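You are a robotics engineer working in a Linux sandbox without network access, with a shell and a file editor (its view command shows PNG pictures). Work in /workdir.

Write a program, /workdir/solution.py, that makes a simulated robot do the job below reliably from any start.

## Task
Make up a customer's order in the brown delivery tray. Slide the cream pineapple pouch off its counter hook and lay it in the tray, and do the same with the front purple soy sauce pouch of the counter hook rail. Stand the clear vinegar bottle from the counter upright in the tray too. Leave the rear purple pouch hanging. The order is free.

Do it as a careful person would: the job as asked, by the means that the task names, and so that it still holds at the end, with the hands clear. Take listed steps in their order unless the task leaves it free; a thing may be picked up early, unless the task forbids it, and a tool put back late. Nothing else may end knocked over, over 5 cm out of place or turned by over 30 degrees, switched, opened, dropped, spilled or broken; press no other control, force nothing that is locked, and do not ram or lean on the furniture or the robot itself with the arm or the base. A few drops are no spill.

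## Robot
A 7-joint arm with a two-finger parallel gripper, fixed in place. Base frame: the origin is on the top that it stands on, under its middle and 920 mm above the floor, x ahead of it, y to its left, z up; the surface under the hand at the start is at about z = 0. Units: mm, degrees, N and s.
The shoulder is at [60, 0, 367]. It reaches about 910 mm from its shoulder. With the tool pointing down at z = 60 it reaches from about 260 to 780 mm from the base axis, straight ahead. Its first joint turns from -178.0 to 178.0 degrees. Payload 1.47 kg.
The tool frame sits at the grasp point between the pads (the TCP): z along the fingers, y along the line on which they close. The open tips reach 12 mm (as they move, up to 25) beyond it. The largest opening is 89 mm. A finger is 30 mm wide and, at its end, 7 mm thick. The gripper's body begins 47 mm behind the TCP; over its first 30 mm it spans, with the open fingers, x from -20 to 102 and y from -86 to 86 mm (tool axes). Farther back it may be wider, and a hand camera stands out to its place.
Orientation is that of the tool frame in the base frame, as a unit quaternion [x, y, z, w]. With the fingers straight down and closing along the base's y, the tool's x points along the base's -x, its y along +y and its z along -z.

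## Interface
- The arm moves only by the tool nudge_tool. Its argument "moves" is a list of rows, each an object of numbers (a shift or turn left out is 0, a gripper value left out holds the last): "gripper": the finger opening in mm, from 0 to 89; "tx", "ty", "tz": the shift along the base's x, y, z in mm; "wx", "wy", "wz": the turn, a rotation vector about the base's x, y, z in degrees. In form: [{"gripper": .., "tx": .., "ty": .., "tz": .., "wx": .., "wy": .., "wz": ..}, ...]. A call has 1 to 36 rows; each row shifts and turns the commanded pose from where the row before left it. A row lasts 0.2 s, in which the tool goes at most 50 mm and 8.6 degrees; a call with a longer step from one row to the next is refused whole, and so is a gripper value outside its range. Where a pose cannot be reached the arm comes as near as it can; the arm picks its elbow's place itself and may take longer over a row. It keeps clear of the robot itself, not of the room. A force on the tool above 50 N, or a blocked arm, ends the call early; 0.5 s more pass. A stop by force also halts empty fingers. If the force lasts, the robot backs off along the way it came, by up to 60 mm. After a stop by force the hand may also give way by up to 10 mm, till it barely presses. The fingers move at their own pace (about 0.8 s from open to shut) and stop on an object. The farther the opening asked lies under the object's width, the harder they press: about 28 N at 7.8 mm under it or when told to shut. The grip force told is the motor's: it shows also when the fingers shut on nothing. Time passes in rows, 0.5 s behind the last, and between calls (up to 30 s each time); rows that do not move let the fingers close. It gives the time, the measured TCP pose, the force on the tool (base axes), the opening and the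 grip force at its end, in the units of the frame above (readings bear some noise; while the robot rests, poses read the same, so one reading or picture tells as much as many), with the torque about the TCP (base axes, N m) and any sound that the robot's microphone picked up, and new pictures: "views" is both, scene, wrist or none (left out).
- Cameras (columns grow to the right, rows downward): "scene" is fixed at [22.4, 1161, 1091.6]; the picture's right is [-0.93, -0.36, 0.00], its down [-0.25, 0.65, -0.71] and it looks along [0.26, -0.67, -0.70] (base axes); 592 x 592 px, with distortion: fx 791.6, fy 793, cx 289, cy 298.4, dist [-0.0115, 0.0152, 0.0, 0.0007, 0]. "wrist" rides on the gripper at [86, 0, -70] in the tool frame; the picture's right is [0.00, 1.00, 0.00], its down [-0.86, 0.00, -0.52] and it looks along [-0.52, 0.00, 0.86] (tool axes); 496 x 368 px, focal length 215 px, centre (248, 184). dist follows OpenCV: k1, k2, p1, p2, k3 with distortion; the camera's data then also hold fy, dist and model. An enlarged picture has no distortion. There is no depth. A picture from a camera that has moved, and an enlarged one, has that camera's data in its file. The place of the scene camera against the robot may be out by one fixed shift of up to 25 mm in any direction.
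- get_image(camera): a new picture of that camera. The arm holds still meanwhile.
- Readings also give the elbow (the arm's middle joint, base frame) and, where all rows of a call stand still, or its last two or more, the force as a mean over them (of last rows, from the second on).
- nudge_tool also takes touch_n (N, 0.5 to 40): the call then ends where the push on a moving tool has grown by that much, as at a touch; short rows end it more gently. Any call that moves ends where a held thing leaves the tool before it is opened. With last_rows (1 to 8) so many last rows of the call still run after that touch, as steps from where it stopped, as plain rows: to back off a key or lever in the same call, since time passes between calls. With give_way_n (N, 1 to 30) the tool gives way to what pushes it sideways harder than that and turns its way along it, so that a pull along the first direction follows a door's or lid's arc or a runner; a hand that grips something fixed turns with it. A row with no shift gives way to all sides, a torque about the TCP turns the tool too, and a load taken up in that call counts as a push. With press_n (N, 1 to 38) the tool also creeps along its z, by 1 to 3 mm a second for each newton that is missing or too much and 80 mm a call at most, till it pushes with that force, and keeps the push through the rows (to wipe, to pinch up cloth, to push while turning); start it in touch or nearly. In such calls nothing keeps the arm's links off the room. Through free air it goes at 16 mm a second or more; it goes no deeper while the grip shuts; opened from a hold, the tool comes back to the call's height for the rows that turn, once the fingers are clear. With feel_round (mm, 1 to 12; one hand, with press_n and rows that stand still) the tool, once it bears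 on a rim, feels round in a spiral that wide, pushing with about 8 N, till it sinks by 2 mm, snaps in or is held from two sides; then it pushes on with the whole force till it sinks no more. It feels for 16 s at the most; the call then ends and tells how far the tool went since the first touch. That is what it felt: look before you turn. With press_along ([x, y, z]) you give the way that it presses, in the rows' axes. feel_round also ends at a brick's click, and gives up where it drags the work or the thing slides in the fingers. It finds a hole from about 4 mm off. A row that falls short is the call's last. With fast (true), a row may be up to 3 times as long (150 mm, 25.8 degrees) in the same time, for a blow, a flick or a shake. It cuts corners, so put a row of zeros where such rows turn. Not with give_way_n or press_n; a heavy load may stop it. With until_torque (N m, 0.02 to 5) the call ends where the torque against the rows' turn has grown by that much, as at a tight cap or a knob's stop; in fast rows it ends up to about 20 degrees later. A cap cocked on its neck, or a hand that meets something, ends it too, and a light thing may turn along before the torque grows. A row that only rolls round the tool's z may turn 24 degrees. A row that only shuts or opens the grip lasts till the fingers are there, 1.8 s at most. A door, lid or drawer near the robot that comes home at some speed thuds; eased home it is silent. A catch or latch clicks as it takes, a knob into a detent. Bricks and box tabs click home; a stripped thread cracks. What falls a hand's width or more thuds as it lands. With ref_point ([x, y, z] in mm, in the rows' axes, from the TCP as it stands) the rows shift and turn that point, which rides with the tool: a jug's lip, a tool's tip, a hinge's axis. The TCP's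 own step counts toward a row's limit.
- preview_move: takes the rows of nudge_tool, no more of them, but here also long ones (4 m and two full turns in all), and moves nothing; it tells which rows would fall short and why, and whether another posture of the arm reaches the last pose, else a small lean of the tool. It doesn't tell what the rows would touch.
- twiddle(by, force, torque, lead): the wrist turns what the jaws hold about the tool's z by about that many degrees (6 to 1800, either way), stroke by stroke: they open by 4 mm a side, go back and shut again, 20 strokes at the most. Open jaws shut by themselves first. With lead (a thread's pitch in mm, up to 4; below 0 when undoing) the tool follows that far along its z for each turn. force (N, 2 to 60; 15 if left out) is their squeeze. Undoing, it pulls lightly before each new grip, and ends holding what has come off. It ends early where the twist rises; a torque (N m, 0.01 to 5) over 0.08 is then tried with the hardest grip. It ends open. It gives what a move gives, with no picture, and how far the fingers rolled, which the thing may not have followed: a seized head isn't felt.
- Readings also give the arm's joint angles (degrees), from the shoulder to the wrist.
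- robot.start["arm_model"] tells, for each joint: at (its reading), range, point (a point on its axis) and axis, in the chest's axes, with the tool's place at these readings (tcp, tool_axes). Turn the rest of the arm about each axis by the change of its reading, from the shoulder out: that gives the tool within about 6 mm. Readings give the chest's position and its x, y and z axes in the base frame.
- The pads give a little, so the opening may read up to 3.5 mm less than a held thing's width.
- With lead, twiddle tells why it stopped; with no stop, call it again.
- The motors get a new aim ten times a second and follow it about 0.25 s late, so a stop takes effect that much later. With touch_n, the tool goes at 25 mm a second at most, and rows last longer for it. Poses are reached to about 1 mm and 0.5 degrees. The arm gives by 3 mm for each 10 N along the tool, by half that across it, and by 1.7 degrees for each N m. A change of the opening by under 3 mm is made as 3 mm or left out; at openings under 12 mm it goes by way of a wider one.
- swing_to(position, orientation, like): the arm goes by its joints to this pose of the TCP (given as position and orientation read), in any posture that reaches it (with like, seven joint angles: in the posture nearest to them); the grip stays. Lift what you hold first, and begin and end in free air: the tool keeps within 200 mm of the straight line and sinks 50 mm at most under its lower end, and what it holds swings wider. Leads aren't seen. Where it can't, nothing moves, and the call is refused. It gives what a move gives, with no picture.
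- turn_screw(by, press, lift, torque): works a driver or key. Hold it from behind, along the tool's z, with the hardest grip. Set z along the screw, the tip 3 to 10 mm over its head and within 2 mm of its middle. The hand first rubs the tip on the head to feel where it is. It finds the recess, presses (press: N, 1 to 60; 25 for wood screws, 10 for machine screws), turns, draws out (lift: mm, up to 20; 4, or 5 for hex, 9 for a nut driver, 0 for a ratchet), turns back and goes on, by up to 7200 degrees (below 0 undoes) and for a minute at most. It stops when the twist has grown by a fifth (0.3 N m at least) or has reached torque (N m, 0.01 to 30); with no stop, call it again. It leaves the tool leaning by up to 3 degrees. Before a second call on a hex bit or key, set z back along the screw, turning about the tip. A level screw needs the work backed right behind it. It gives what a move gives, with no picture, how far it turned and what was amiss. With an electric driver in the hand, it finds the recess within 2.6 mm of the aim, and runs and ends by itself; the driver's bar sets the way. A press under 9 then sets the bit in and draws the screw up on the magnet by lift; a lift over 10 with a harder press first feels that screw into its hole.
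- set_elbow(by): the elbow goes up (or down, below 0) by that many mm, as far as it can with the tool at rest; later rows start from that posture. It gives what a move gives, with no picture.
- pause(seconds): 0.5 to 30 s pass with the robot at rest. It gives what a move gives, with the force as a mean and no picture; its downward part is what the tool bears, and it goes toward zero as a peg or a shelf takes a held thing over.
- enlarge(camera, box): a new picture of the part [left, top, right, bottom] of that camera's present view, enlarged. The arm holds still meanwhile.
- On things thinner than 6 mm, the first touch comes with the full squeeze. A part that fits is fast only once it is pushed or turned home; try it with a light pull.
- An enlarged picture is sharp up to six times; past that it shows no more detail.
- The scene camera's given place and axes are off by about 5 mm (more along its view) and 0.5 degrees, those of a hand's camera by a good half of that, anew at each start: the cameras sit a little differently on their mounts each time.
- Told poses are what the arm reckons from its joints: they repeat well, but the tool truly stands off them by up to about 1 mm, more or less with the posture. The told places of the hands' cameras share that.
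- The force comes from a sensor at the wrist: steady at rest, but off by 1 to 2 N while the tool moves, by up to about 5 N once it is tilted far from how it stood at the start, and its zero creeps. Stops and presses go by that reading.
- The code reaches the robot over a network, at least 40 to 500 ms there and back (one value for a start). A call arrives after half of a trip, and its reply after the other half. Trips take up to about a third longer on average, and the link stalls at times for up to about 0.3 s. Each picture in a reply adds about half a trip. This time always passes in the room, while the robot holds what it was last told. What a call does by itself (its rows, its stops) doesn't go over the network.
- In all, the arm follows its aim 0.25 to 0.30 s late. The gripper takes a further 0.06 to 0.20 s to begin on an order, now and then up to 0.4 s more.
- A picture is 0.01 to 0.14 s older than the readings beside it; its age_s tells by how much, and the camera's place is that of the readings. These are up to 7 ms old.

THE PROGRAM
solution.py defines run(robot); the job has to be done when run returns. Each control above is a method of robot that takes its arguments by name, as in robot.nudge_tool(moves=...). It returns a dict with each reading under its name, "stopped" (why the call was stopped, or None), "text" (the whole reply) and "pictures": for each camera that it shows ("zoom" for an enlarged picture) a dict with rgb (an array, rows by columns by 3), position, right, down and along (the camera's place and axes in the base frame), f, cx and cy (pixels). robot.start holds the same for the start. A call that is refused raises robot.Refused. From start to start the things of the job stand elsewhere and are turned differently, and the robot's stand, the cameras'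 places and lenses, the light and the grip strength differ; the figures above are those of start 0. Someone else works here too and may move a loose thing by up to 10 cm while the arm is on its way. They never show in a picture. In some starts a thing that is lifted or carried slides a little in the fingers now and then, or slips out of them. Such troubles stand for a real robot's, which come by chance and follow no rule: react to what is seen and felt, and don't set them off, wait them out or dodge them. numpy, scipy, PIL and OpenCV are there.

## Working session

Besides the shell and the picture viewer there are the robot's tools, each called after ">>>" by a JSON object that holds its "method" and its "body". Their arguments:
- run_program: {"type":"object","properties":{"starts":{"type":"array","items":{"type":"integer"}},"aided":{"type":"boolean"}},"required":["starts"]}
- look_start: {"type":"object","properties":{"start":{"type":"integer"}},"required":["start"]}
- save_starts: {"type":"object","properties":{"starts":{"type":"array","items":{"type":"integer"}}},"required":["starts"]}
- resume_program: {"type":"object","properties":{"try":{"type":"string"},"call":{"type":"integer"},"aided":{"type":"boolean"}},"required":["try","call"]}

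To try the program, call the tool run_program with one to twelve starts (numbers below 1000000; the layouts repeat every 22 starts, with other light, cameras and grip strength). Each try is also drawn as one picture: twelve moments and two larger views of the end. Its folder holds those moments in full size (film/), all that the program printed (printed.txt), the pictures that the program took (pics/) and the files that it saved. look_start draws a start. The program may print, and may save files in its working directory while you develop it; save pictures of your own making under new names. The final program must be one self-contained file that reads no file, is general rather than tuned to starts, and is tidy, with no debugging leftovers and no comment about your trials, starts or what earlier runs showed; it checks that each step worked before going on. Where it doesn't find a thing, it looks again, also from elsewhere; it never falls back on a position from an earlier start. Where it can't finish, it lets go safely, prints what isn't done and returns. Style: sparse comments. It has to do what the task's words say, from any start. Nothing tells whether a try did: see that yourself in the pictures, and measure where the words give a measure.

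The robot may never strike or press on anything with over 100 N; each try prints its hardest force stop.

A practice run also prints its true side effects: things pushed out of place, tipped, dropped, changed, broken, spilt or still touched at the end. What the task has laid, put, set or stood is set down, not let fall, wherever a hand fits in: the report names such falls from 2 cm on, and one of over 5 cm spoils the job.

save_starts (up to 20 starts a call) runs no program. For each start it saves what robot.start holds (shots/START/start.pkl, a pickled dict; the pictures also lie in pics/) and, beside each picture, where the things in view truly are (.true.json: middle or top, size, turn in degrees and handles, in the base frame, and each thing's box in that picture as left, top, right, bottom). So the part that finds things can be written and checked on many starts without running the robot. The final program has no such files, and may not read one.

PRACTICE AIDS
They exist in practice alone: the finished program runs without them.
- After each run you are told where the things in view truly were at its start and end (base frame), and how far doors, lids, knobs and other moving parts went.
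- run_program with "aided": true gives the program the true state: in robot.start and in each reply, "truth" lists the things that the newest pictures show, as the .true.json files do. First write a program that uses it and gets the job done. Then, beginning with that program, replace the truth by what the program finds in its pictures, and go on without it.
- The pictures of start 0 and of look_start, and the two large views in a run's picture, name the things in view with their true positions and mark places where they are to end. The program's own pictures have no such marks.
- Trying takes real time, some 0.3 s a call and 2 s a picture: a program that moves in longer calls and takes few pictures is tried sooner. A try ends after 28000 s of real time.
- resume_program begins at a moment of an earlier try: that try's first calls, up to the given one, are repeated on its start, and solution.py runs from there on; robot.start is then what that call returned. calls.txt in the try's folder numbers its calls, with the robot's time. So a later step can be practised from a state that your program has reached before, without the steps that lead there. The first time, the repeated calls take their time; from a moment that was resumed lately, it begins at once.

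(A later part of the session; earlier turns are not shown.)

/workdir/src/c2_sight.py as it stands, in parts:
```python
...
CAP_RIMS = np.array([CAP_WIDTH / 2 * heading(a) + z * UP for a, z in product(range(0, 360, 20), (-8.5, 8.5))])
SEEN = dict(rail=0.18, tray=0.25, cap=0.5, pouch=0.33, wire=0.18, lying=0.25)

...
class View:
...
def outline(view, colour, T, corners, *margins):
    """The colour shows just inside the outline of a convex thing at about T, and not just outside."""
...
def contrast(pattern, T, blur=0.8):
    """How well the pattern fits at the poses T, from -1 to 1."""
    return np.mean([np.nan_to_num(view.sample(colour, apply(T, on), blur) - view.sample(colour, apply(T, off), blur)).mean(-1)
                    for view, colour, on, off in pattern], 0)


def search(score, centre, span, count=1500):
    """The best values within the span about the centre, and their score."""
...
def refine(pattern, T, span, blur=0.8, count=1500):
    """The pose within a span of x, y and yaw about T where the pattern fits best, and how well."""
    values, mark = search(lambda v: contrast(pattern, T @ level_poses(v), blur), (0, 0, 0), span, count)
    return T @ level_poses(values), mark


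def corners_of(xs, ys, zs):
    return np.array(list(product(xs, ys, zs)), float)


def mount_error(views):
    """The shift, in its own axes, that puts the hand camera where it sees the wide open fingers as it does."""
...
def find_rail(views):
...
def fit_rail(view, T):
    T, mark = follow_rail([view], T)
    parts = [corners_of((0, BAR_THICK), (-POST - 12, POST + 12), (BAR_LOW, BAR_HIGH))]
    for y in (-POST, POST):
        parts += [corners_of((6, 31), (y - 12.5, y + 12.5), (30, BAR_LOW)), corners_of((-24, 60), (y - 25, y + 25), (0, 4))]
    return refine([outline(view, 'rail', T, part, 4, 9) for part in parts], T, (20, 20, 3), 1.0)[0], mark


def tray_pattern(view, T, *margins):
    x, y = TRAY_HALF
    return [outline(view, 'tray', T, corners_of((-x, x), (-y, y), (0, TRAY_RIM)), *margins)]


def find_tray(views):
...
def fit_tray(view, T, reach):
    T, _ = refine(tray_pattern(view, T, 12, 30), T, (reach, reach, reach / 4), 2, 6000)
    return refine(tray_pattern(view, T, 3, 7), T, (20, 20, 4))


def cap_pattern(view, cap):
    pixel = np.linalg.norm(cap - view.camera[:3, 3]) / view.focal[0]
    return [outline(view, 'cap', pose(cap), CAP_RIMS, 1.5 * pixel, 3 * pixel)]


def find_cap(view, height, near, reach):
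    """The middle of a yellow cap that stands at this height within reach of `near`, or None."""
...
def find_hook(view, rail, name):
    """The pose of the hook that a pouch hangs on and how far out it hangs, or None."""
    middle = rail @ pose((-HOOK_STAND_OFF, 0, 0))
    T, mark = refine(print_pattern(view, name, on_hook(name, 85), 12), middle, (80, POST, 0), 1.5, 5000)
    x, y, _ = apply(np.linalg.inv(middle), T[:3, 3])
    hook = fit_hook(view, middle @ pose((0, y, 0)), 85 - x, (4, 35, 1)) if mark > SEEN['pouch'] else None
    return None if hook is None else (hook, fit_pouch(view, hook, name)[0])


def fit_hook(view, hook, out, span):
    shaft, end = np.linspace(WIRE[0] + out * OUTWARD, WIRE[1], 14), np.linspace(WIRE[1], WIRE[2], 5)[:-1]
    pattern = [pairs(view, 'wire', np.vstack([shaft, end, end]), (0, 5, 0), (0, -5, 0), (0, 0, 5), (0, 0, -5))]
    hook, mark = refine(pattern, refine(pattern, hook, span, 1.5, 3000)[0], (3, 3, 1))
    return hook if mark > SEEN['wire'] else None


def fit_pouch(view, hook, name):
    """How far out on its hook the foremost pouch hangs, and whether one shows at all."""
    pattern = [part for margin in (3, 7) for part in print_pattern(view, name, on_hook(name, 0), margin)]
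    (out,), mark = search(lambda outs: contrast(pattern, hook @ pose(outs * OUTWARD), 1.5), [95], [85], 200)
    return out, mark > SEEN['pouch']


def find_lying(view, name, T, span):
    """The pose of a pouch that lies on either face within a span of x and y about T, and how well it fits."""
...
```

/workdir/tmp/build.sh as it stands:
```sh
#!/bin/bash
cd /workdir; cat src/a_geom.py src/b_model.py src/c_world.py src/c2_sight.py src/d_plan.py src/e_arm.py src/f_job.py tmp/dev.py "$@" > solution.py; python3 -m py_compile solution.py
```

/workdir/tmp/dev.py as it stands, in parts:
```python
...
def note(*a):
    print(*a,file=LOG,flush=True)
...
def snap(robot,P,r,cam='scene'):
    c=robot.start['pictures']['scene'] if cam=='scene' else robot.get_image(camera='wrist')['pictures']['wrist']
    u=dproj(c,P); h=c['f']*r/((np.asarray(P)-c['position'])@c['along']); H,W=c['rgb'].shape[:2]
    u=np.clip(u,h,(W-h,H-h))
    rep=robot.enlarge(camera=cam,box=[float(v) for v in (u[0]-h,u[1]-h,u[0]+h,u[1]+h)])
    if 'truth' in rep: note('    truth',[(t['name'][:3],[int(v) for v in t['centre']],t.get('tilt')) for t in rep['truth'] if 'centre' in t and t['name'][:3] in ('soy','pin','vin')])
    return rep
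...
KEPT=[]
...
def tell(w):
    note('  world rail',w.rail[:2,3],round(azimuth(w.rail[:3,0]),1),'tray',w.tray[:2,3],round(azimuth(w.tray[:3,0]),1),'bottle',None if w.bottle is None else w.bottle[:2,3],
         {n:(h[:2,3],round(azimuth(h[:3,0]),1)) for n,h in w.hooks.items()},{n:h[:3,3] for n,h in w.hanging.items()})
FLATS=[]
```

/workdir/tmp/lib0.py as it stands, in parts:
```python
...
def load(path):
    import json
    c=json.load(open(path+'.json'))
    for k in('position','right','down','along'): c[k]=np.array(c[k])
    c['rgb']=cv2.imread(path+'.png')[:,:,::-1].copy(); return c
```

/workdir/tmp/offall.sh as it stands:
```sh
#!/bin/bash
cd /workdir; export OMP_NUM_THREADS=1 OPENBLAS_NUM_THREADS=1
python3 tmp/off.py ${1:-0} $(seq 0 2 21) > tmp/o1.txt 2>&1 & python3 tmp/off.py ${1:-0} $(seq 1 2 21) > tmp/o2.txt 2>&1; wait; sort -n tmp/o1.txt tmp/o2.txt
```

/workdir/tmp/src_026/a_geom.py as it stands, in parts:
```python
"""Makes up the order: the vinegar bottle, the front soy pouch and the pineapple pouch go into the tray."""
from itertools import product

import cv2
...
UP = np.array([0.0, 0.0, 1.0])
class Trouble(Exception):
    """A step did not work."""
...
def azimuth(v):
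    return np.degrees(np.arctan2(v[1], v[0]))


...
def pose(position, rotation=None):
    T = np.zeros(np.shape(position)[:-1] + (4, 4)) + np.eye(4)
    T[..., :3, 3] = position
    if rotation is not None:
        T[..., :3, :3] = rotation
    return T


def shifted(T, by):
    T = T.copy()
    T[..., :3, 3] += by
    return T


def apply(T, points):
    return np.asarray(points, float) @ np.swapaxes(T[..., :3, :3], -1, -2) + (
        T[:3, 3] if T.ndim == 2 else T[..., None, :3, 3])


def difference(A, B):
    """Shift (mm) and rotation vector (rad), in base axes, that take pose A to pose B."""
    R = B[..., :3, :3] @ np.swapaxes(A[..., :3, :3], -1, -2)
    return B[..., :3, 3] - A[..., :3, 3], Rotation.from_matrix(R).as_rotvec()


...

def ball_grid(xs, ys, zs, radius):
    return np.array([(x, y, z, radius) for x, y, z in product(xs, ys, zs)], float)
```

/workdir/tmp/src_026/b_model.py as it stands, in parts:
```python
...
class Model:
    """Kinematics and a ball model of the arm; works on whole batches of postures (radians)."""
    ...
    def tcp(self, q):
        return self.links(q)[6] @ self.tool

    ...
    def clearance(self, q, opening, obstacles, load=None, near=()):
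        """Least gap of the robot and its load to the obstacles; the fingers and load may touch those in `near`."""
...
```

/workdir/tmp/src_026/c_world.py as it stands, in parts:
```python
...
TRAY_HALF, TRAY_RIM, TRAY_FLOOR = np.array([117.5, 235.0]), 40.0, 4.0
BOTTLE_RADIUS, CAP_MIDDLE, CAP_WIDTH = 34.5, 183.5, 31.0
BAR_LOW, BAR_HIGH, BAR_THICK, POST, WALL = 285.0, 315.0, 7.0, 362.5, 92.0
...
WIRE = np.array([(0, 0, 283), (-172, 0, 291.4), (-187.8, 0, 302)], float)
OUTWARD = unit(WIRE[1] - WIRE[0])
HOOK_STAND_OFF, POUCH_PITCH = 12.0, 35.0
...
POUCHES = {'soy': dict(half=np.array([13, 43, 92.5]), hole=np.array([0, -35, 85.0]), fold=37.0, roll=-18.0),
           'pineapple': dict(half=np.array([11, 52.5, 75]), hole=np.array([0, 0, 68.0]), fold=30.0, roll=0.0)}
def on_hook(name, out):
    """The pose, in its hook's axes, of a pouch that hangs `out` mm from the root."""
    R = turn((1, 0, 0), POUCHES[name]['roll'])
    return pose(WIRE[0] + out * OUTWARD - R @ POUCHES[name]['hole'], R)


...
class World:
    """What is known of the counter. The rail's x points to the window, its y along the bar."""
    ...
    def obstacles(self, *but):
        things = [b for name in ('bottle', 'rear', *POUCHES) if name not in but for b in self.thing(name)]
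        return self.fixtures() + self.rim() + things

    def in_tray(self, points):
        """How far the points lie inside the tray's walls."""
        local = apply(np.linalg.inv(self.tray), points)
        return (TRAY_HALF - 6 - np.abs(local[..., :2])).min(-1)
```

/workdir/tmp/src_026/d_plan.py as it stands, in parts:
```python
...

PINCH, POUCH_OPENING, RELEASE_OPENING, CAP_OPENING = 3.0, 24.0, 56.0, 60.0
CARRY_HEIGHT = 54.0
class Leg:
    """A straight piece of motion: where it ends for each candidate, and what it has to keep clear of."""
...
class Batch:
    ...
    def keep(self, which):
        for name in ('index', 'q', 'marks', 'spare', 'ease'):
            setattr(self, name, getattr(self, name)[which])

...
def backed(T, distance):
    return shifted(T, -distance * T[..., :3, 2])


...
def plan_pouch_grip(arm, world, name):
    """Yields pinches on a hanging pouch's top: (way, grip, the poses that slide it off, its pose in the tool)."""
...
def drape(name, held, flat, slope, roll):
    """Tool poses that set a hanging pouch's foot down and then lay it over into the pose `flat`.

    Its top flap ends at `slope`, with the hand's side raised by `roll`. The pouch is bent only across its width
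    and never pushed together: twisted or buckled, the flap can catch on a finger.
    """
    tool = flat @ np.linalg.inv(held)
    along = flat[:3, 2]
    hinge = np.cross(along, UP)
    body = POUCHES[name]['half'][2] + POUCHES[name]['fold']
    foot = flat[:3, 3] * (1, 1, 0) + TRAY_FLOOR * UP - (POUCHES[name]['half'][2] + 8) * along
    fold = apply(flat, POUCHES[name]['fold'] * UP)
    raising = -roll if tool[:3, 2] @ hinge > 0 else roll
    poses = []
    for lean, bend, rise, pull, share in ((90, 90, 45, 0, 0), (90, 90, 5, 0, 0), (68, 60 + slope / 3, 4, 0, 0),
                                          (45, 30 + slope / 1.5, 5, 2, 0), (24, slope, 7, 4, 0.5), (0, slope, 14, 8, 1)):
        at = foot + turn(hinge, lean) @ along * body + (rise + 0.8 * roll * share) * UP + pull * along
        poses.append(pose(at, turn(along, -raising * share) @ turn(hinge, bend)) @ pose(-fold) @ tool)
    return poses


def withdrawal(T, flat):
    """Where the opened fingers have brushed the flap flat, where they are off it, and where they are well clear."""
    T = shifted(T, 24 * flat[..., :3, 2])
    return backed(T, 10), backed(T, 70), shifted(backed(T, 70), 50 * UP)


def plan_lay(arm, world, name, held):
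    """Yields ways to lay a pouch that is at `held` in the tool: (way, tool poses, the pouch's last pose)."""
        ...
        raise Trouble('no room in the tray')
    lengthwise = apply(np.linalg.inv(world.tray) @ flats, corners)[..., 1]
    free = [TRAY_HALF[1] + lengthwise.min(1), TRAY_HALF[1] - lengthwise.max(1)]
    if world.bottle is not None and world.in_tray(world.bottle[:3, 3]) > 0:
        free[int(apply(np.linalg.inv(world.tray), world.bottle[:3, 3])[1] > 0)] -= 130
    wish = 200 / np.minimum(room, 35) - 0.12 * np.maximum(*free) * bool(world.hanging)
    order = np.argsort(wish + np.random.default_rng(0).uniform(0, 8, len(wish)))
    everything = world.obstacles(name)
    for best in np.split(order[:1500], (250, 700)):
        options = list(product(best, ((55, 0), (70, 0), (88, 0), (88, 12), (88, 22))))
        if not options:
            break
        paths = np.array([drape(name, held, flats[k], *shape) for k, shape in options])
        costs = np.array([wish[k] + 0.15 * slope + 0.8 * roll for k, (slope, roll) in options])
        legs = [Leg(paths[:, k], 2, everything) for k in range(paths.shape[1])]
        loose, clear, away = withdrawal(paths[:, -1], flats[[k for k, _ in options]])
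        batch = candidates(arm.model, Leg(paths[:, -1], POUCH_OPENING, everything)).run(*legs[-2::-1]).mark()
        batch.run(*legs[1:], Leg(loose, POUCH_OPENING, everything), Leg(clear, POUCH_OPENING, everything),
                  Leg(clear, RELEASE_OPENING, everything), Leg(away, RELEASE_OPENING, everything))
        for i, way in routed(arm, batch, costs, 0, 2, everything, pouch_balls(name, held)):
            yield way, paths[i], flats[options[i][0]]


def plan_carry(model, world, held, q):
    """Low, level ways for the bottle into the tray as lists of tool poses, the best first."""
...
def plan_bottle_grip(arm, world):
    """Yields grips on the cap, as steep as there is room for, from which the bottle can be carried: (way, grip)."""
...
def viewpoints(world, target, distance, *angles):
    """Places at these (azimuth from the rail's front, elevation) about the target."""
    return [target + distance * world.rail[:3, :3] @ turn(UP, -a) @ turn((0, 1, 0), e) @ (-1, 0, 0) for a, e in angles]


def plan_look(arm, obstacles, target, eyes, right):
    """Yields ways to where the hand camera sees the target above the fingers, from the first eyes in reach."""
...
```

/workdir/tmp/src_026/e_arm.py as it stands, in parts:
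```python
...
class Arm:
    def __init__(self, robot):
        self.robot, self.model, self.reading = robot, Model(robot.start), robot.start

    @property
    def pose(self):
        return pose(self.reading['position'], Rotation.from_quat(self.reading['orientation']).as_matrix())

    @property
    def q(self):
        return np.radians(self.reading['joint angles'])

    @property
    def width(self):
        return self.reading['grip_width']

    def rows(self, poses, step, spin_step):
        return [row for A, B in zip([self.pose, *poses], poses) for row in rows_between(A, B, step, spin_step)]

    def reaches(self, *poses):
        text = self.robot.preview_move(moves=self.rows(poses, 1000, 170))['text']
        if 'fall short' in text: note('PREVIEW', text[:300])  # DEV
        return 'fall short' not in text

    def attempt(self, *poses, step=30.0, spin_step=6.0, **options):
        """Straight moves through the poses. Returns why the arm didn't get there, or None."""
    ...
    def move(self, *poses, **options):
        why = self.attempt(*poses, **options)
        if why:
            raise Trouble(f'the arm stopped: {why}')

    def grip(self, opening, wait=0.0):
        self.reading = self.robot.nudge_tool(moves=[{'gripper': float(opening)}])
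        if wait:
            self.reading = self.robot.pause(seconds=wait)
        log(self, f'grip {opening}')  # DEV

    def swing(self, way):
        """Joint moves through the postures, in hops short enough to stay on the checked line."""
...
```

View /workdir/tmp/v.png

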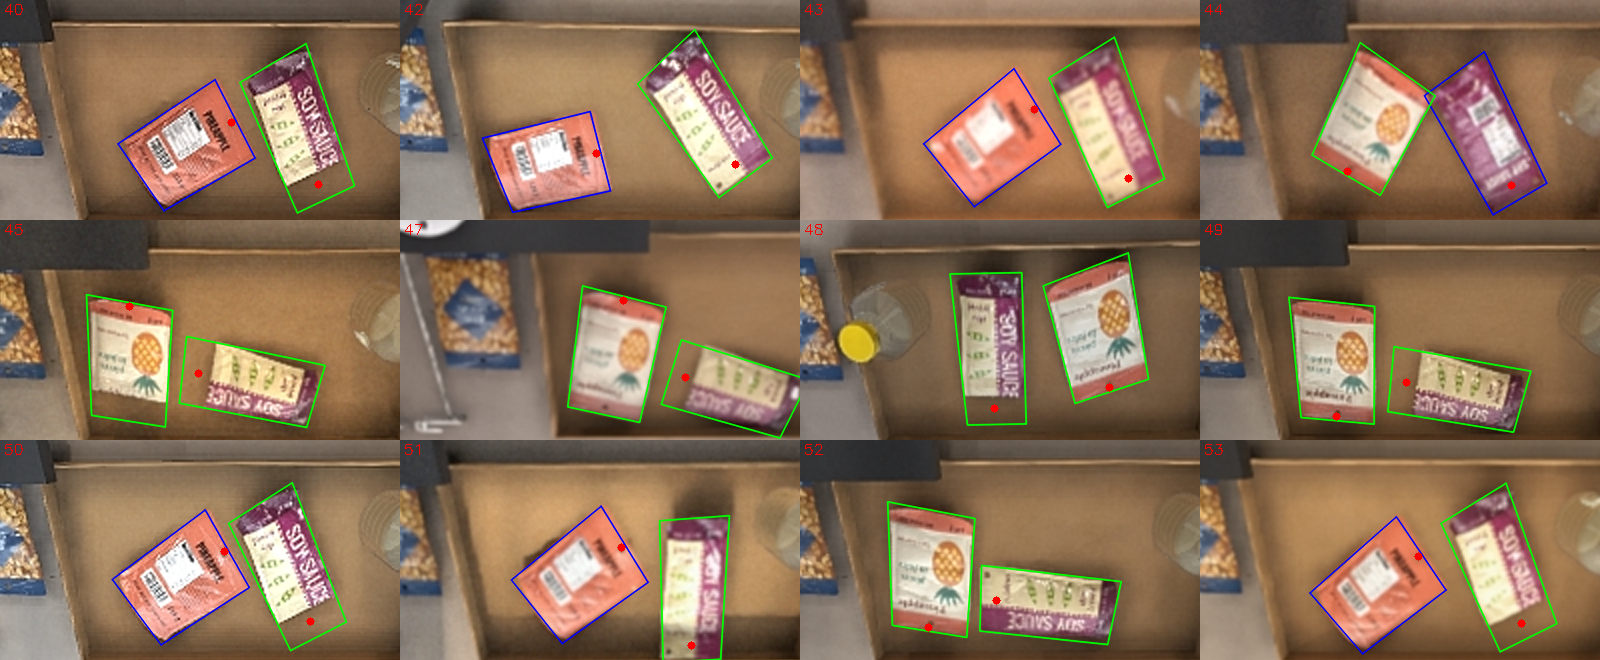

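```bash
cd /workdir && python3 - <<'EOF'
p='src/a_geom.py'; s=open(p).read()
s=s.replace("from itertools import product\n","from collections import Counter\nfrom itertools import islice, product\n")
open(p,'w').write(s)

p='src/c2_sight.py'; s=open(p).read()
s=s.replace("""    pixel = np.linalg.norm(cap - view.camera[:3, 3]) / view.focal[0]
    return [outline(view, 'cap', pose(cap), CAP_RIMS, 1.5 * pixel, 3 * pixel)]""","""    margin = max(2, 1.5 * np.linalg.norm(cap - view.camera[:3, 3]) / view.focal[0])
    return [outline(view, 'cap', pose(cap), CAP_RIMS, margin, 2 * margin)]""")
s=s.replace('''"""The pose of the hook that a pouch hangs on and how far out it hangs, or None."""''','''"""The pose of the hook that a pouch hangs on, or None."""''')
s=s.replace("""    hook = fit_hook(view, middle @ pose((0, y, 0)), 85 - x, (4, 35, 1)) if mark > SEEN['pouch'] else None
    return None if hook is None else (hook, fit_pouch(view, hook, name)[0])
""","""    return fit_hook(view, middle @ pose((0, y, 0)), 85 - x, (4, 35, 1)) if mark > SEEN['pouch'] else None
""")
s=s.replace("lying=0.25","lying=0.28")
open(p,'w').write(s)

p='src/d_plan.py'; s=open(p).read()
s=s.replace("PINCH, POUCH_OPENING, RELEASE_OPENING, CAP_OPENING = 3.0, 24.0, 56.0, 60.0","PINCH, POUCH_OPENING, LOOSE_OPENING, CAP_OPENING, WIDE_OPEN = 3.0, 24.0, 40.0, 60.0, 89.0")
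s=s.replace("(POUCHES[name]['half'][2] + 8) * along","(POUCHES[name]['half'][2] + 24) * along")
s=s.replace("""    T = shifted(T, 24 * flat[..., :3, 2])
    return backed(T, 10), backed(T, 70), shifted(backed(T, 70), 50 * UP)""","""    T = shifted(T, 30 * flat[..., :3, 2])
    return backed(T, 4), backed(T, 70), shifted(backed(T, 70), 50 * UP)""")
s=s.replace("""        loose, clear, away = withdrawal(paths[:, -1], flats[[k for k, _ in options]])
""","""        leaving = withdrawal(paths[:, -1], flats[[k for k, _ in options]])
""")
s=s.replace("""        batch.run(*legs[1:], Leg(loose, POUCH_OPENING, everything), Leg(clear, POUCH_OPENING, everything),
                  Leg(clear, RELEASE_OPENING, everything), Leg(away, RELEASE_OPENING, everything))
""","""        batch.run(*legs[1:], *(Leg(ends, POUCH_OPENING, everything) for ends in leaving))
""")
s=s.replace("np.split(order[:1500], (250, 700))","np.split(order[:4000], (250, 700, 1500, 2700))")
open(p,'w').write(s)

p='src/c_world.py'; s=open(p).read()
s=s.rstrip('\n')+'''

    def delivered(self, name):
        if name == 'bottle':
            return self.bottle is not None and self.in_tray(self.bottle[:3, 3]) > BOTTLE_RADIUS - 15
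        if name not in self.lying:
            return False
        _, wide, high = POUCHES[name]['half']
        return self.in_tray(apply(self.lying[name], corners_of((0,), (-wide, wide), (20 - high, high - 20)))).min() > -15


'''
open(p,'w').write(s)

p='src/c2_sight.py'; s=open(p).read()
c='''def corners_of(xs, ys, zs):
    return np.array(list(product(xs, ys, zs)), float)


'''
s=s.replace(c,''); open(p,'w').write(s)
p='src/a_geom.py'; s=open(p).read()
s=s.replace("def ball_grid(",c+"def ball_grid("); open(p,'w').write(s)

p='src/e_arm.py'; s=open(p).read()
s=s.replace("""        self.robot, self.model, self.reading = robot, Model(robot.start), robot.start
""","""        self.robot, self.model, self.reading = robot, Model(robot.start), robot.start
        self.trail = []
""")
s=s.replace("""    def rows(self""","""    @property
    def gripping(self):
        return self.reading['grip_force'] > 4 and self.width > 0.7

    def rows(self""")
s=s.replace("""    def grip(self, opening, wait=0.0):
""",'''    def carry(self, *poses, **options):
        """Moves pose by pose with something in the fingers, and keeps the way back."""
        for T in poses:
            self.trail.append(self.pose)
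            self.move(T, **options)
            if not self.gripping:
                raise Trouble('it slipped out of the fingers')

    def take_back(self):
        """Returns what the fingers hold to where they gripped it."""
        if self.gripping and self.trail:
            self.attempt(*self.trail[::-1], step=5, touch_n=10)

    def let_go(self, opening):
        self.grip(opening)
        self.attempt(backed(self.pose, 70), step=10, touch_n=12)

    def wiggle(self, obstacles):
        """Rolls the hand both ways, as far as there is room."""
        qs = self.q + np.radians(np.arange(-25, 26, 5))[:, None] * np.eye(7)[6]
        free = (self.model.clearance(qs, self.width, obstacles) > 2) & (np.abs(qs[:, 6]) < self.model.limits[6, 1] - 0.15)
        if free.any():
            self.move(*self.model.tcp(qs[free][[0, -1]]), self.pose, spin_step=8)

    def grip(self, opening, wait=0.0):
        self.trail = []
''')
open(p,'w').write(s)
EOF
cat > src/f_job.py <<'EOF'
# ---------------------------------------------------------------- the job

ORDER = {'bottle': 'vinegar bottle', 'soy': 'front soy sauce pouch', 'pineapple': 'pineapple pouch'}
OVERVIEWS = [(0, 66), (20, 66), (-20, 66), (0, 56)]
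MOST_TRIES = 4


class Job:
    def __init__(self, robot):
        self.robot, self.arm, self.world = robot, Arm(robot), World()
        self.gain, self.mount, self.scene_error = None, np.eye(4), np.eye(4)
        self.tries, self.unhooked, self.unseen = Counter(), set(), {*ORDER, 'rear'}
        self.rear_out = None

    # Looking

    def hand_view(self):
        picture = self.robot.get_image(camera='wrist')['pictures']['wrist']
        view = View(picture, self.gain)
        view.camera = view.camera @ self.mount
        keep(picture, view)  # DEV
        return view

    def scene_view(self):
        view = View(self.robot.get_image(camera='scene')['pictures']['scene'])
        view.camera = self.scene_error @ view.camera
        return view

    def aim(self, target, distance, *angles, right=np.zeros(3)):
        """Points the hand camera at the target from the first (azimuth, elevation) that is in reach."""
        eyes = viewpoints(self.world, target, distance, *angles)
        for way in plan_look(self.arm, self.world.obstacles(), target, eyes, right):
            return self.arm.swing(way)
        raise Trouble('there is no place to look from')

    def look(self, target, distance, *angles):
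        self.aim(target, distance, *angles)
        return self.hand_view()

    def overview(self, angles):
        self.aim(apply(self.world.rail, (-225, 0, 60)), 620, *angles, right=self.world.rail[:3, 1])
        self.arm.grip(WIDE_OPEN)
        view = self.hand_view()
        if self.gain is None:
            self.gain, self.mount = view.gain, mount_error([view, View(self.robot.start['pictures']['wrist'])])
            view.camera = view.camera @ self.mount
        return view

    def find_counter(self):
        """The rail and the tray, roughly, from the fixed camera."""
        views = [View(self.robot.start['pictures']['scene'])]
        for _ in range(3):
            (rail, rail_mark), (tray, tray_mark) = find_rail(views), find_tray(views)
            note('coarse', round(rail_mark, 2), round(tray_mark, 2))  # DEV
            if rail_mark > SEEN['rail'] and tray_mark > SEEN['tray']:
                self.world.rail, self.world.tray = rail, tray
                return
            here = self.arm.pose
            self.arm.attempt(shifted(here, 70 * UP - 0.12 * here[:3, 3] * (1, 1, 0)))
            views = [self.scene_view(), self.hand_view()]
        raise Trouble("the hook rail and the tray can't be seen")

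    def inspect(self):
        """Finds everything anew from above the counter, from further places as long as something doesn't show."""
        world = self.world
        self.unseen = {*ORDER, 'rear'}
        for k in range(len(OVERVIEWS)):
            view = self.overview(OVERVIEWS[k:] + OVERVIEWS[:k])
            (rail, rail_mark), (tray, tray_mark) = fit_rail(view, world.rail), fit_tray(view, world.tray, 130)
            note('fine', round(rail_mark, 2), round(tray_mark, 2), self.mount[:3, 3])  # DEV
            if rail_mark < SEEN['rail'] or tray_mark < SEEN['tray']:
                continue
            world.rail, world.tray = world.rail if world.hooks else rail, tray
            self.scene_error = tray @ np.linalg.inv(fit_tray(self.scene_view(), tray, 70)[0]) @ self.scene_error
            self.unseen = {name for name in (*ORDER, 'rear') if name in self.unseen and not self.locate(view, name)}
            tell(world)  # DEV
            if not self.unseen:
                return
            note('UNSEEN', self.unseen)  # DEV

    def locate(self, view, name):
        """Updates a thing's place from an overview; tells whether the thing shows."""
        world = self.world
        middle = world.rail @ pose((-280, 0, 0))
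        if name == 'bottle':
            stays = world.bottle is not None and find_cap(view, CAP_MIDDLE, world.bottle[:3, 3], 20) is not None
            return stays or self.find_bottle(view, middle[:3, 3], 650)
        if name == 'rear':
            return 'soy' in world.hooks and fit_pouch(view, world.hooks['soy'], 'soy')[1]
        if self.tries[name]:
            flat, mark = find_lying(view, name, middle, (270, POST + 40))
            note('lying', name, round(mark, 2), flat[:3, 3], None if name not in world.lying else flat[:3, 3] - world.lying[name][:3, 3])  # DEV
            if mark > SEEN['lying']:
                self.off_hook(name)
                world.lying[name] = flat
                return True
        if name in self.unhooked:
            return False
        hook = world.hooks[name] if name in world.hooks else find_hook(view, world.rail, name)
        out, shows = (0, False) if hook is None else fit_pouch(view, hook, name)
        if shows:
            self.hang(name, hook, out)
        return shows

    def hang(self, name, hook, out):
        self.world.hooks[name], self.world.hanging[name] = hook, hook @ on_hook(name, out)
        if name == 'soy':
            self.world.rear = hook @ on_hook(name, out - POUCH_PITCH if self.rear_out is None else self.rear_out)

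    def off_hook(self, name):
        self.unhooked.add(name)
        self.world.hanging.pop(name, None)

    def find_bottle(self, view, near, reach):
        cap = find_cap(view, CAP_MIDDLE, near, reach)
        if cap is not None:
            self.world.bottle = pose(cap * (1, 1, 0))
        return cap is not None

    def cap_offset(self):
        """How far across its view the hand camera sees the cap from where it should be; None if it isn't there."""
        view, cap = self.hand_view(), apply(self.world.bottle, CAP_MIDDLE * UP)
        pattern, across = cap_pattern(view, cap), view.camera[:3, :2].T
        by, mark = search(lambda by: contrast(pattern, pose(cap + by @ across)), (0, 0), (14, 14))
        note('cap offset', by, round(mark, 2))  # DEV
        return by @ across if mark > 0.28 and np.linalg.norm(by) < 10 else None

    def tray_moved(self):
        view, tray = self.scene_view(), self.world.tray
        seen, mark = fit_tray(view, tray, 120)
        shift, spin = difference(tray, seen)
        moved = (np.linalg.norm(shift) + TRAY_HALF[1] * np.linalg.norm(spin) > 14
                 and mark > refine(tray_pattern(view, tray, 3, 7), tray, (5, 5, 1))[1] + 0.1)
        note('tray check', shift, round(np.degrees(spin[2]), 1), round(mark, 2), moved)  # DEV
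        if moved:
            self.world.tray = seen
        return moved

    def measure_pouch(self, name):
        """The hook from its front, and the pouch's place along it from the side."""
        world = self.world
        hook = world.hooks[name]
        hole = apply(world.hanging[name], POUCHES[name]['hole'])
        out = apply(np.linalg.inv(hook), hole) @ OUTWARD - WIRE[0] @ OUTWARD
        target = hole - 35 * hook[:3, 0] - 30 * UP
        side = -1 if name == 'soy' else 1
        fronts = [(0, 60), (0, 48), (0, 72), (-15, 60), (15, 60)]
        sides = [(side * 52, 38), (side * 52, 50), (side * 40, 38), (-side * 45, 45)]
        k = self.tries[name] - 1
        front = fit_hook(self.look(target, 270, *fronts[k:], *fronts[:k]), hook, out, (6, 14, 3))
        view = self.look(target, 270, *sides[k:], *sides[:k])
        beside = fit_hook(view, hook, out, (6, 14, 3))
        if front is None or beside is None:
            raise Trouble("its hook can't be seen")
        out, shows = fit_pouch(view, beside, name)
        out += (beside[:3, 3] - front[:3, 3]) @ front[:3, :3] @ OUTWARD
        if not shows or name == 'soy' and self.rear_out is not None and out < self.rear_out + POUCH_PITCH / 2:
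            raise Trouble("it doesn't show on its hook")
        if name == 'soy' and self.rear_out is None:
            self.rear_out = out - POUCH_PITCH
        self.hang(name, front, out)
        tell(world)  # DEV

    def untried(self, plans, name):
        """The plans, with those that earlier tries began with put last."""
        earlier = list(islice(plans, self.tries[name] - 1))
        yield from plans
        yield from earlier

    # The bottle

    def approach_bottle(self):
        """Brings the open fingers before the cap; returns the grip."""
        arm, world = self.arm, self.world
        arm.grip(CAP_OPENING)
        for _ in range(3):
            cap = apply(world.bottle, CAP_MIDDLE * UP)
            if not self.find_bottle(self.look(cap, 300, (0, 48), (40, 48), (-40, 48), (0, 35)), cap, 160):
                raise Trouble("it isn't where it was")
            tell(world)  # DEV
            for way, grip in self.untried(plan_bottle_grip(arm, world), 'bottle'):
                arm.swing(way)
                if arm.reaches(grip, shifted(grip, 15 * UP)):
                    break
            else:
                raise Trouble('there is no free way to it')
            offset = self.cap_offset()
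            if offset is not None:
                world.bottle = shifted(world.bottle, offset * (1, 1, 0))
                return shifted(grip, offset * (1, 1, 0))
            note('BOTTLE MOVED')  # DEV
        raise Trouble("it doesn't stay put")

    def carry_bottle(self):
        arm, world = self.arm, self.world
        if not arm.gripping or abs(arm.width - CAP_WIDTH) > 4:
            raise Trouble('the fingers missed its cap')
        held = np.linalg.inv(arm.pose) @ world.bottle
        self.tray_moved()
        for _ in range(3):
            path = next((p for p in plan_carry(arm.model, world, held, arm.q) if arm.reaches(*p)), None)
            if path is None:
                raise Trouble('there is no free way to carry it')
            arm.carry(path[0], step=10)
            arm.carry(*path[1:-1], step=20, spin_step=4)
            if not self.tray_moved():
                break
        arm.trail.append(arm.pose)
        touched = (arm.attempt(shifted(path[-1], 12 * UP), step=5, touch_n=4)
                   or arm.attempt(shifted(path[-1], -16 * UP), step=1.5, touch_n=3))
        foot = (arm.pose @ held)[:3, 3]
        note('foot', foot)  # DEV
        if not touched or not arm.gripping or foot[2] > TRAY_FLOOR + 16:
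            raise Trouble("it didn't come to stand on the tray's floor")
        world.bottle = pose((foot[0], foot[1], TRAY_FLOOR))

    def place_bottle(self):
        arm = self.arm
        grip = self.approach_bottle()
        try:
            arm.move(grip, step=10, touch_n=8)
            arm.grip(0, wait=0.6)
            self.carry_bottle()
        except Trouble:
            arm.take_back()
            raise
        finally:
            arm.let_go(CAP_OPENING)

    # The pouches

    def unhook(self, name):
        """Slides the pouch off its hook; returns its pose in the tool."""
        arm, world = self.arm, self.world
        arm.grip(POUCH_OPENING)
        self.measure_pouch(name)
        for way, grip, slide, held in self.untried(plan_pouch_grip(arm, world, name), name):
            arm.swing(way)
            if arm.reaches(grip, *slide):
                break
        else:
            raise Trouble('there is no free way to it')
        try:
            arm.move(grip, step=10, touch_n=10)
            arm.grip(PINCH, wait=1.0)
            snap(self.robot, grip[:3, 3], 100)  # DEV
            if not arm.gripping:
                raise Trouble('the fingers missed it')
            arm.carry(*slide, step=4, touch_n=10)
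        except Trouble:
            arm.take_back()
            arm.let_go(POUCH_OPENING)
            raise
        self.off_hook(name)
        return held

    def lay(self, name, held):
        arm, world = self.arm, self.world
        self.tray_moved()
        for _ in range(3):
            for way, path, flat in plan_lay(arm, world, name, held):
                arm.swing(way)
                if not arm.gripping:
                    raise Trouble('it slipped out of the fingers')
                if arm.reaches(*path[1:], *withdrawal(path[-1], flat)):
                    break
            else:
                raise Trouble('there is no free way to lay it')
            if not self.tray_moved():
                break
        note('flat', flat[:3, 3], azimuth(flat[:3, 2]), flat[2, 0])  # DEV
        arm.move(*path[1:], step=12)
        snap(self.robot, flat[:3, 3], 150)  # DEV
        world.lying[name] = flat
        self.release(name, path[-1])

    def release(self, name, T):
        """Leaves the laid pouch. A flap that clings to a pad is felt by shutting the fingers, and wiggled off."""
        arm = self.arm
        loose, clear, away = withdrawal(T, self.world.lying[name])
        arm.grip(POUCH_OPENING)
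        for _ in range(4):
            arm.move(loose, clear, step=8)
            self.hand_view(); FLATS.append((len(KEPT)-1,name,self.world.lying[name],self.world.tray)); pickle.dump(FLATS,open('flats.pkl','wb'))  # DEV
            arm.grip(PINCH)
            if not arm.gripping:
                return arm.move(away, step=10)
            note('CLING')  # DEV
            arm.move(backed(T, 15), step=10)
            arm.grip(LOOSE_OPENING)
            arm.wiggle(self.world.obstacles(name))
            arm.grip(POUCH_OPENING)
        raise Trouble('it clings to the fingers')

    def place_pouch(self, name):
        arm = self.arm
        if name in self.unhooked:
            raise Trouble('it lies outside the tray')
        held = self.unhook(name)
        try:
            self.lay(name, held)
        except Trouble:
            if arm.gripping:
                arm.attempt(shifted(arm.pose, min(0, 55 - arm.pose[2, 3]) * UP), step=6, touch_n=6)
            arm.let_go(POUCH_OPENING)
            raise

    # The whole order

    def next_thing(self):
        return next((name for name in ORDER if self.tries[name] < MOST_TRIES and name not in self.unseen
                     and not self.world.delivered(name)), None)

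    def work(self):
        self.find_counter()
        self.inspect()
        for name in iter(self.next_thing, None):
            self.tries[name] += 1
            try:
                if name == 'bottle':
                    self.place_bottle()
                else:
                    self.place_pouch(name)
            except Trouble as trouble:
                print(f'The {ORDER[name]}: {trouble}.')
                note('TROUBLE', name, trouble)  # DEV
                self.robot.get_image(camera='scene'); self.robot.get_image(camera='wrist')  # DEV
            self.inspect()

    def report(self):
        faults = [f"the {label} isn't seen in the tray" for name, label in ORDER.items()
                  if name in self.unseen or not self.world.delivered(name)]
        if 'rear' in self.unseen:
            faults.append("the rear soy sauce pouch isn't seen on its hook")
        print(f"Not done: {'; '.join(faults)}." if faults else 'The order is made up.')


def run(robot):
    job = Job(robot)
    try:
        job.work()
    except (Trouble, robot.Refused) as trouble:
        print(f'Stopped: {trouble}.')
    job.report()
EOF
cat tmp/off.py | head -60; python3 -c "
import pickle; s=pickle.load(open('/workdir/shots/0/start.pkl','rb')); print(s['arm_model']['range'])"
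```

```text
exec(open('tmp/pre.py').read())
class Fake:
    def __init__(s,st): s.model=Model(st); s.q=np.radians(st['joint angles']); s.width=89; s.ease=99; s.hops=0
    def swing(s,way): s.q=way[-1]; s.hops+=len(way)
    def move(s,*poses):
        for T in poses:
            A=s.model.tcp(s.q); sh,sp=difference(A,T); n=int(max(np.linalg.norm(sh)/12,np.linalg.norm(sp)/0.1))+1
            for k in range(1,n+1):
                s.q=s.model.solve(between(A,T,k/n)[None],s.q[None],3)[0][0]; s.ease=min(s.ease,s.model.comfort(s.q))
def look(a,w,t,d,*ang,right=np.zeros(3)):
    a.swing(next(plan_look(a,w.obstacles(),t,viewpoints(w,t,d,*ang),right)))
import os
ORDER=[dict(b='bottle',s='soy',p='pineapple')[c] for c in os.environ.get('ORDER','bsp')]
def job(s,seed):
    st,w=shot(s); a=Fake(st); rng=np.random.default_rng(seed); out=[]; stage='over'; t0=time.process_time()
    if seed:
        for k in w.hooks:
            E=pose((*rng.normal(0,2,2),0)); w.hooks[k]=E@w.hooks[k]; w.hanging[k]=E@w.hanging[k]
        w.tray=w.tray@level_poses(rng.normal(0,(3,3,0.3))); w.rail=w.rail@level_poses(rng.normal(0,(3,3,0.3)))
    try:
        look(a,w,apply(w.rail,(-225,0,60)),620,(0,66),(20,66),(-20,66),(0,56),right=w.rail[:3,1]); a.width=60; stage='caplook'
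        for n in ORDER:
          if n=='bottle':
            a.width=60; a.ease=99
            look(a,w,apply(w.bottle,CAP_MIDDLE*UP),300,(0,48),(40,48),(-40,48),(0,35)); stage='bottle'
            way,g=next(plan_bottle_grip(a,w)); a.swing(way); a.move(g); held=np.linalg.inv(g)@w.bottle; stage='carry'
            p=plan_carry(a.model,w,held,a.q)[0]; a.move(*p,backed(p[-1],70)); w.bottle=pose((p[-1]@held)[:3,3]-8*UP)
            out.append(f'| pitch {np.degrees(np.arcsin(-g[2,2])):.0f} spot {apply(np.linalg.inv(w.tray),w.bottle[:3,3])[:2].round()} e{a.ease:.0f}')
          else:
            a.ease=99; a.width=24; hole=apply(w.hanging[n],POUCHES[n]['hole']); t=hole-35*w.rail[:3,0]-30*UP; side=-1 if n=='soy' else 1; stage=n+' look'
            look(a,w,t,270,(0,60),(0,48),(0,72),(-15,60),(15,60)); look(a,w,t,270,(side*52,38),(side*52,50),(side*40,38),(-side*45,45)); stage=n+' grip'
            way,g,sl,held=next(plan_pouch_grip(a,w,n)); a.swing(way); a.move(g,*sl); del w.hanging[n]; e=a.ease; a.ease=99; stage=n+' lay'
            t1=time.process_time(); way,p,flat=next(plan_lay(a,w,n,held)); a.swing(way); a.move(*p[1:],*withdrawal(p[-1],flat)); w.lying[n]=flat
            F=np.linalg.inv(w.tray)@flat
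            out.append(f'| {n[:3]} phi{np.degrees(np.arccos(-held[2,2])):.0f} e{e:.0f} lay {F[:2,3].round()} {azimuth(F[:3,2]):.0f} sl{np.degrees(np.arcsin(-p[-1][2,2])):.0f} b{np.degrees(np.arcsin((p[-1]@held)[2,2])):.0f} r{np.degrees(np.arcsin(abs((p[-1]@held)[2,1]))):.0f} z{p[-1][2,3]:.0f} e{a.ease:.0f} {time.process_time()-t1:.1f}s')
    except (StopIteration,IndexError,Trouble) as e: out.append('FAIL '+stage+' '+str(e))
    print(s,*out,a.hops,f'{time.process_time()-t0:.0f}s',flush=True)
if __name__=='__main__':
    for s in sys.argv[2:]: job(int(s),int(sys.argv[1]))
[[-175.0, 175.0], [-116.0, 118.0], [-175.0, 175.0], [-3.0, 181.0], [-175.0, 175.0], [-95.0, 178.0], [-175.0, 175.0]]
```

```bash
cd /workdir && tmp/build.sh && tmp/offall.sh 0 | cut -c1-210
```

```text
0 | pitch 30 spot [-55. 172.] e16 | soy phi39 e27 lay [30. 15.] -90 sl51 b88 r0 z66 e12 1.4s | pin phi0 e27 lay [  15. -150.] 0 sl70 b70 r0 z51 e4 0.3s 14 4s
1 | pitch 60 spot [-55. 172.] e22 | soy phi39 e27 lay [30. 15.] -90 sl51 b88 r0 z66 e12 1.4s | pin phi0 e27 lay [  15. -150.] 0 sl70 b70 r0 z51 e4 0.3s 13 5s
2 | pitch 90 spot [-55. 172.] e29 | soy phi74 e21 lay [ 0. 90.] 15 sl28 b78 r12 z55 e9 0.8s | pin phi21 e26 lay [  0. -75.] 60 sl61 b70 r0 z53 e23 1.8s 14 6s
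3 | pitch 90 spot [-55. 172.] e18 | soy phi39 e27 lay [30. 15.] -90 sl51 b88 r0 z66 e12 1.4s | pin phi0 e27 lay [  15. -150.] 0 sl70 b70 r0 z51 e4 0.3s 13 5s
4 | pitch 60 spot [ -55. -172.] e24 | soy phi18 e28 lay [  0. -60.] 0 sl72 b88 r0 z66 e13 2.1s | pin phi14 e27 lay [ 0. 75.] 0 sl76 b88 r0 z52 e18 1.7s 12 7s
5 | pitch 60 spot [-55. 172.] e19 | soy phi39 e27 lay [30. 15.] -90 sl51 b88 r0 z66 e12 1.4s | pin phi0 e27 lay [  15. -150.] 0 sl70 b70 r0 z51 e4 0.3s 13 5s
6 | pitch 90 spot [-55. 172.] e27 | soy phi74 e21 lay [ 0. 90.] 15 sl28 b78 r12 z55 e9 0.9s | pin phi21 e26 lay [  0. -75.] 60 sl61 b70 r0 z53 e23 1.9s 14 7s
7 | pitch 90 spot [-55. 172.] e23 | soy phi74 e21 lay [ 0. 90.] 15 sl28 b78 r12 z55 e9 0.8s | pin phi21 e26 lay [  0. -75.] 60 sl61 b70 r0 z53 e23 1.8s 14 6s
8 | pitch 90 spot [-55. 172.] e17 | soy phi39 e27 lay [30. 15.] -90 sl51 b88 r0 z66 e12 1.5s | pin phi0 e27 lay [  15. -150.] 0 sl70 b70 r0 z51 e4 0.3s 13 5s
9 | pitch 90 spot [-55. 172.] e20 | soy phi74 e21 lay [ 0. 90.] 15 sl28 b78 r12 z55 e9 0.8s | pin phi21 e26 lay [  0. -75.] 60 sl61 b70 r0 z53 e23 1.8s 14 6s
10 | pitch 30 spot [-55. 172.] e22 | soy phi39 e26 lay [30. 15.] -90 sl51 b88 r0 z66 e12 1.5s | pin phi0 e27 lay [  15. -150.] 0 sl70 b70 r0 z51 e4 0.3s 14 5s
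11 | pitch 75 spot [-55. 172.] e25 | soy phi74 e21 lay [ 0. 90.] 15 sl28 b78 r12 z55 e9 0.9s | pin phi21 e26 lay [  0. -75.] 60 sl61 b70 r0 z53 e23 1.9s 15 6s
12 | pitch 90 spot [-55. 172.] e28 | soy phi74 e21 lay [ 0. 90.] 15 sl28 b78 r12 z55 e10 0.8s | pin phi21 e26 lay [  0. -75.] 60 sl61 b70 r0 z53 e23 1.8s 14 7s
13 | pitch 90 spot [-55. 172.] e11 | soy phi32 e24 lay [45. 90.] -90 sl58 b88 r0 z64 e15 1.6s | pin phi0 e25 lay [  -0. -105.] -45 sl70 b70 r0 z51 e17 1.3s 12 6s
14 | pitch 90 spot [-55. 172.] e27 | soy phi74 e21 lay [ 0. 90.] 15 sl28 b78 r12 z55 e9 0.9s | pin phi21 e26 lay [  0. -75.] 60 sl61 b70 r0 z53 e23 1.8s 14 7s
15 | pitch 90 spot [-55. 172.] e23 | soy phi74 e21 lay [ 0. 90.] 15 sl28 b78 r12 z55 e9 0.9s | pin phi21 e26 lay [  0. -75.] 60 sl61 b70 r0 z53 e23 1.9s 14 7s
16 | pitch 60 spot [-55. 172.] e18 | soy phi39 e26 lay [30. 15.] -90 sl51 b88 r0 z66 e12 1.5s | pin phi0 e27 lay [  15. -150.] 0 sl70 b70 r0 z51 e4 0.3s 14 4s
17 | pitch 30 spot [-55. 172.] e25 | soy phi74 e21 lay [ 0. 90.] 15 sl28 b78 r12 z55 e9 0.9s | pin phi21 e26 lay [  0. -75.] 60 sl61 b70 r0 z53 e23 1.8s 16 6s
18 | pitch 60 spot [-55. 172.] e23 | soy phi74 e21 lay [ 0. 90.] 15 sl28 b78 r12 z55 e9 0.8s | pin phi21 e26 lay [  0. -75.] 60 sl61 b70 r0 z53 e23 1.8s 14 6s
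19 | pitch 15 spot [-55. 172.] e27 | soy phi39 e26 lay [30. 15.] -90 sl51 b88 r0 z66 e12 1.4s | pin phi0 e27 lay [  15. -150.] 0 sl70 b70 r0 z51 e4 0.3s 14 5s
20 | pitch 90 spot [-55. 172.] e16 | soy phi32 e24 lay [45. 90.] -90 sl58 b88 r0 z64 e15 1.6s | pin phi0 e25 lay [  -0. -105.] -45 sl70 b70 r0 z51 e17 1.3s 12 6s
21 | pitch 90 spot [-55. 172.] e28 | soy phi74 e21 lay [ 0. 90.] 15 sl28 b78 r12 z55 e9 0.8s | pin phi21 e26 lay [  0. -75.] 60 sl61 b70 r0 z53 e23 1.8s 14 6s
```

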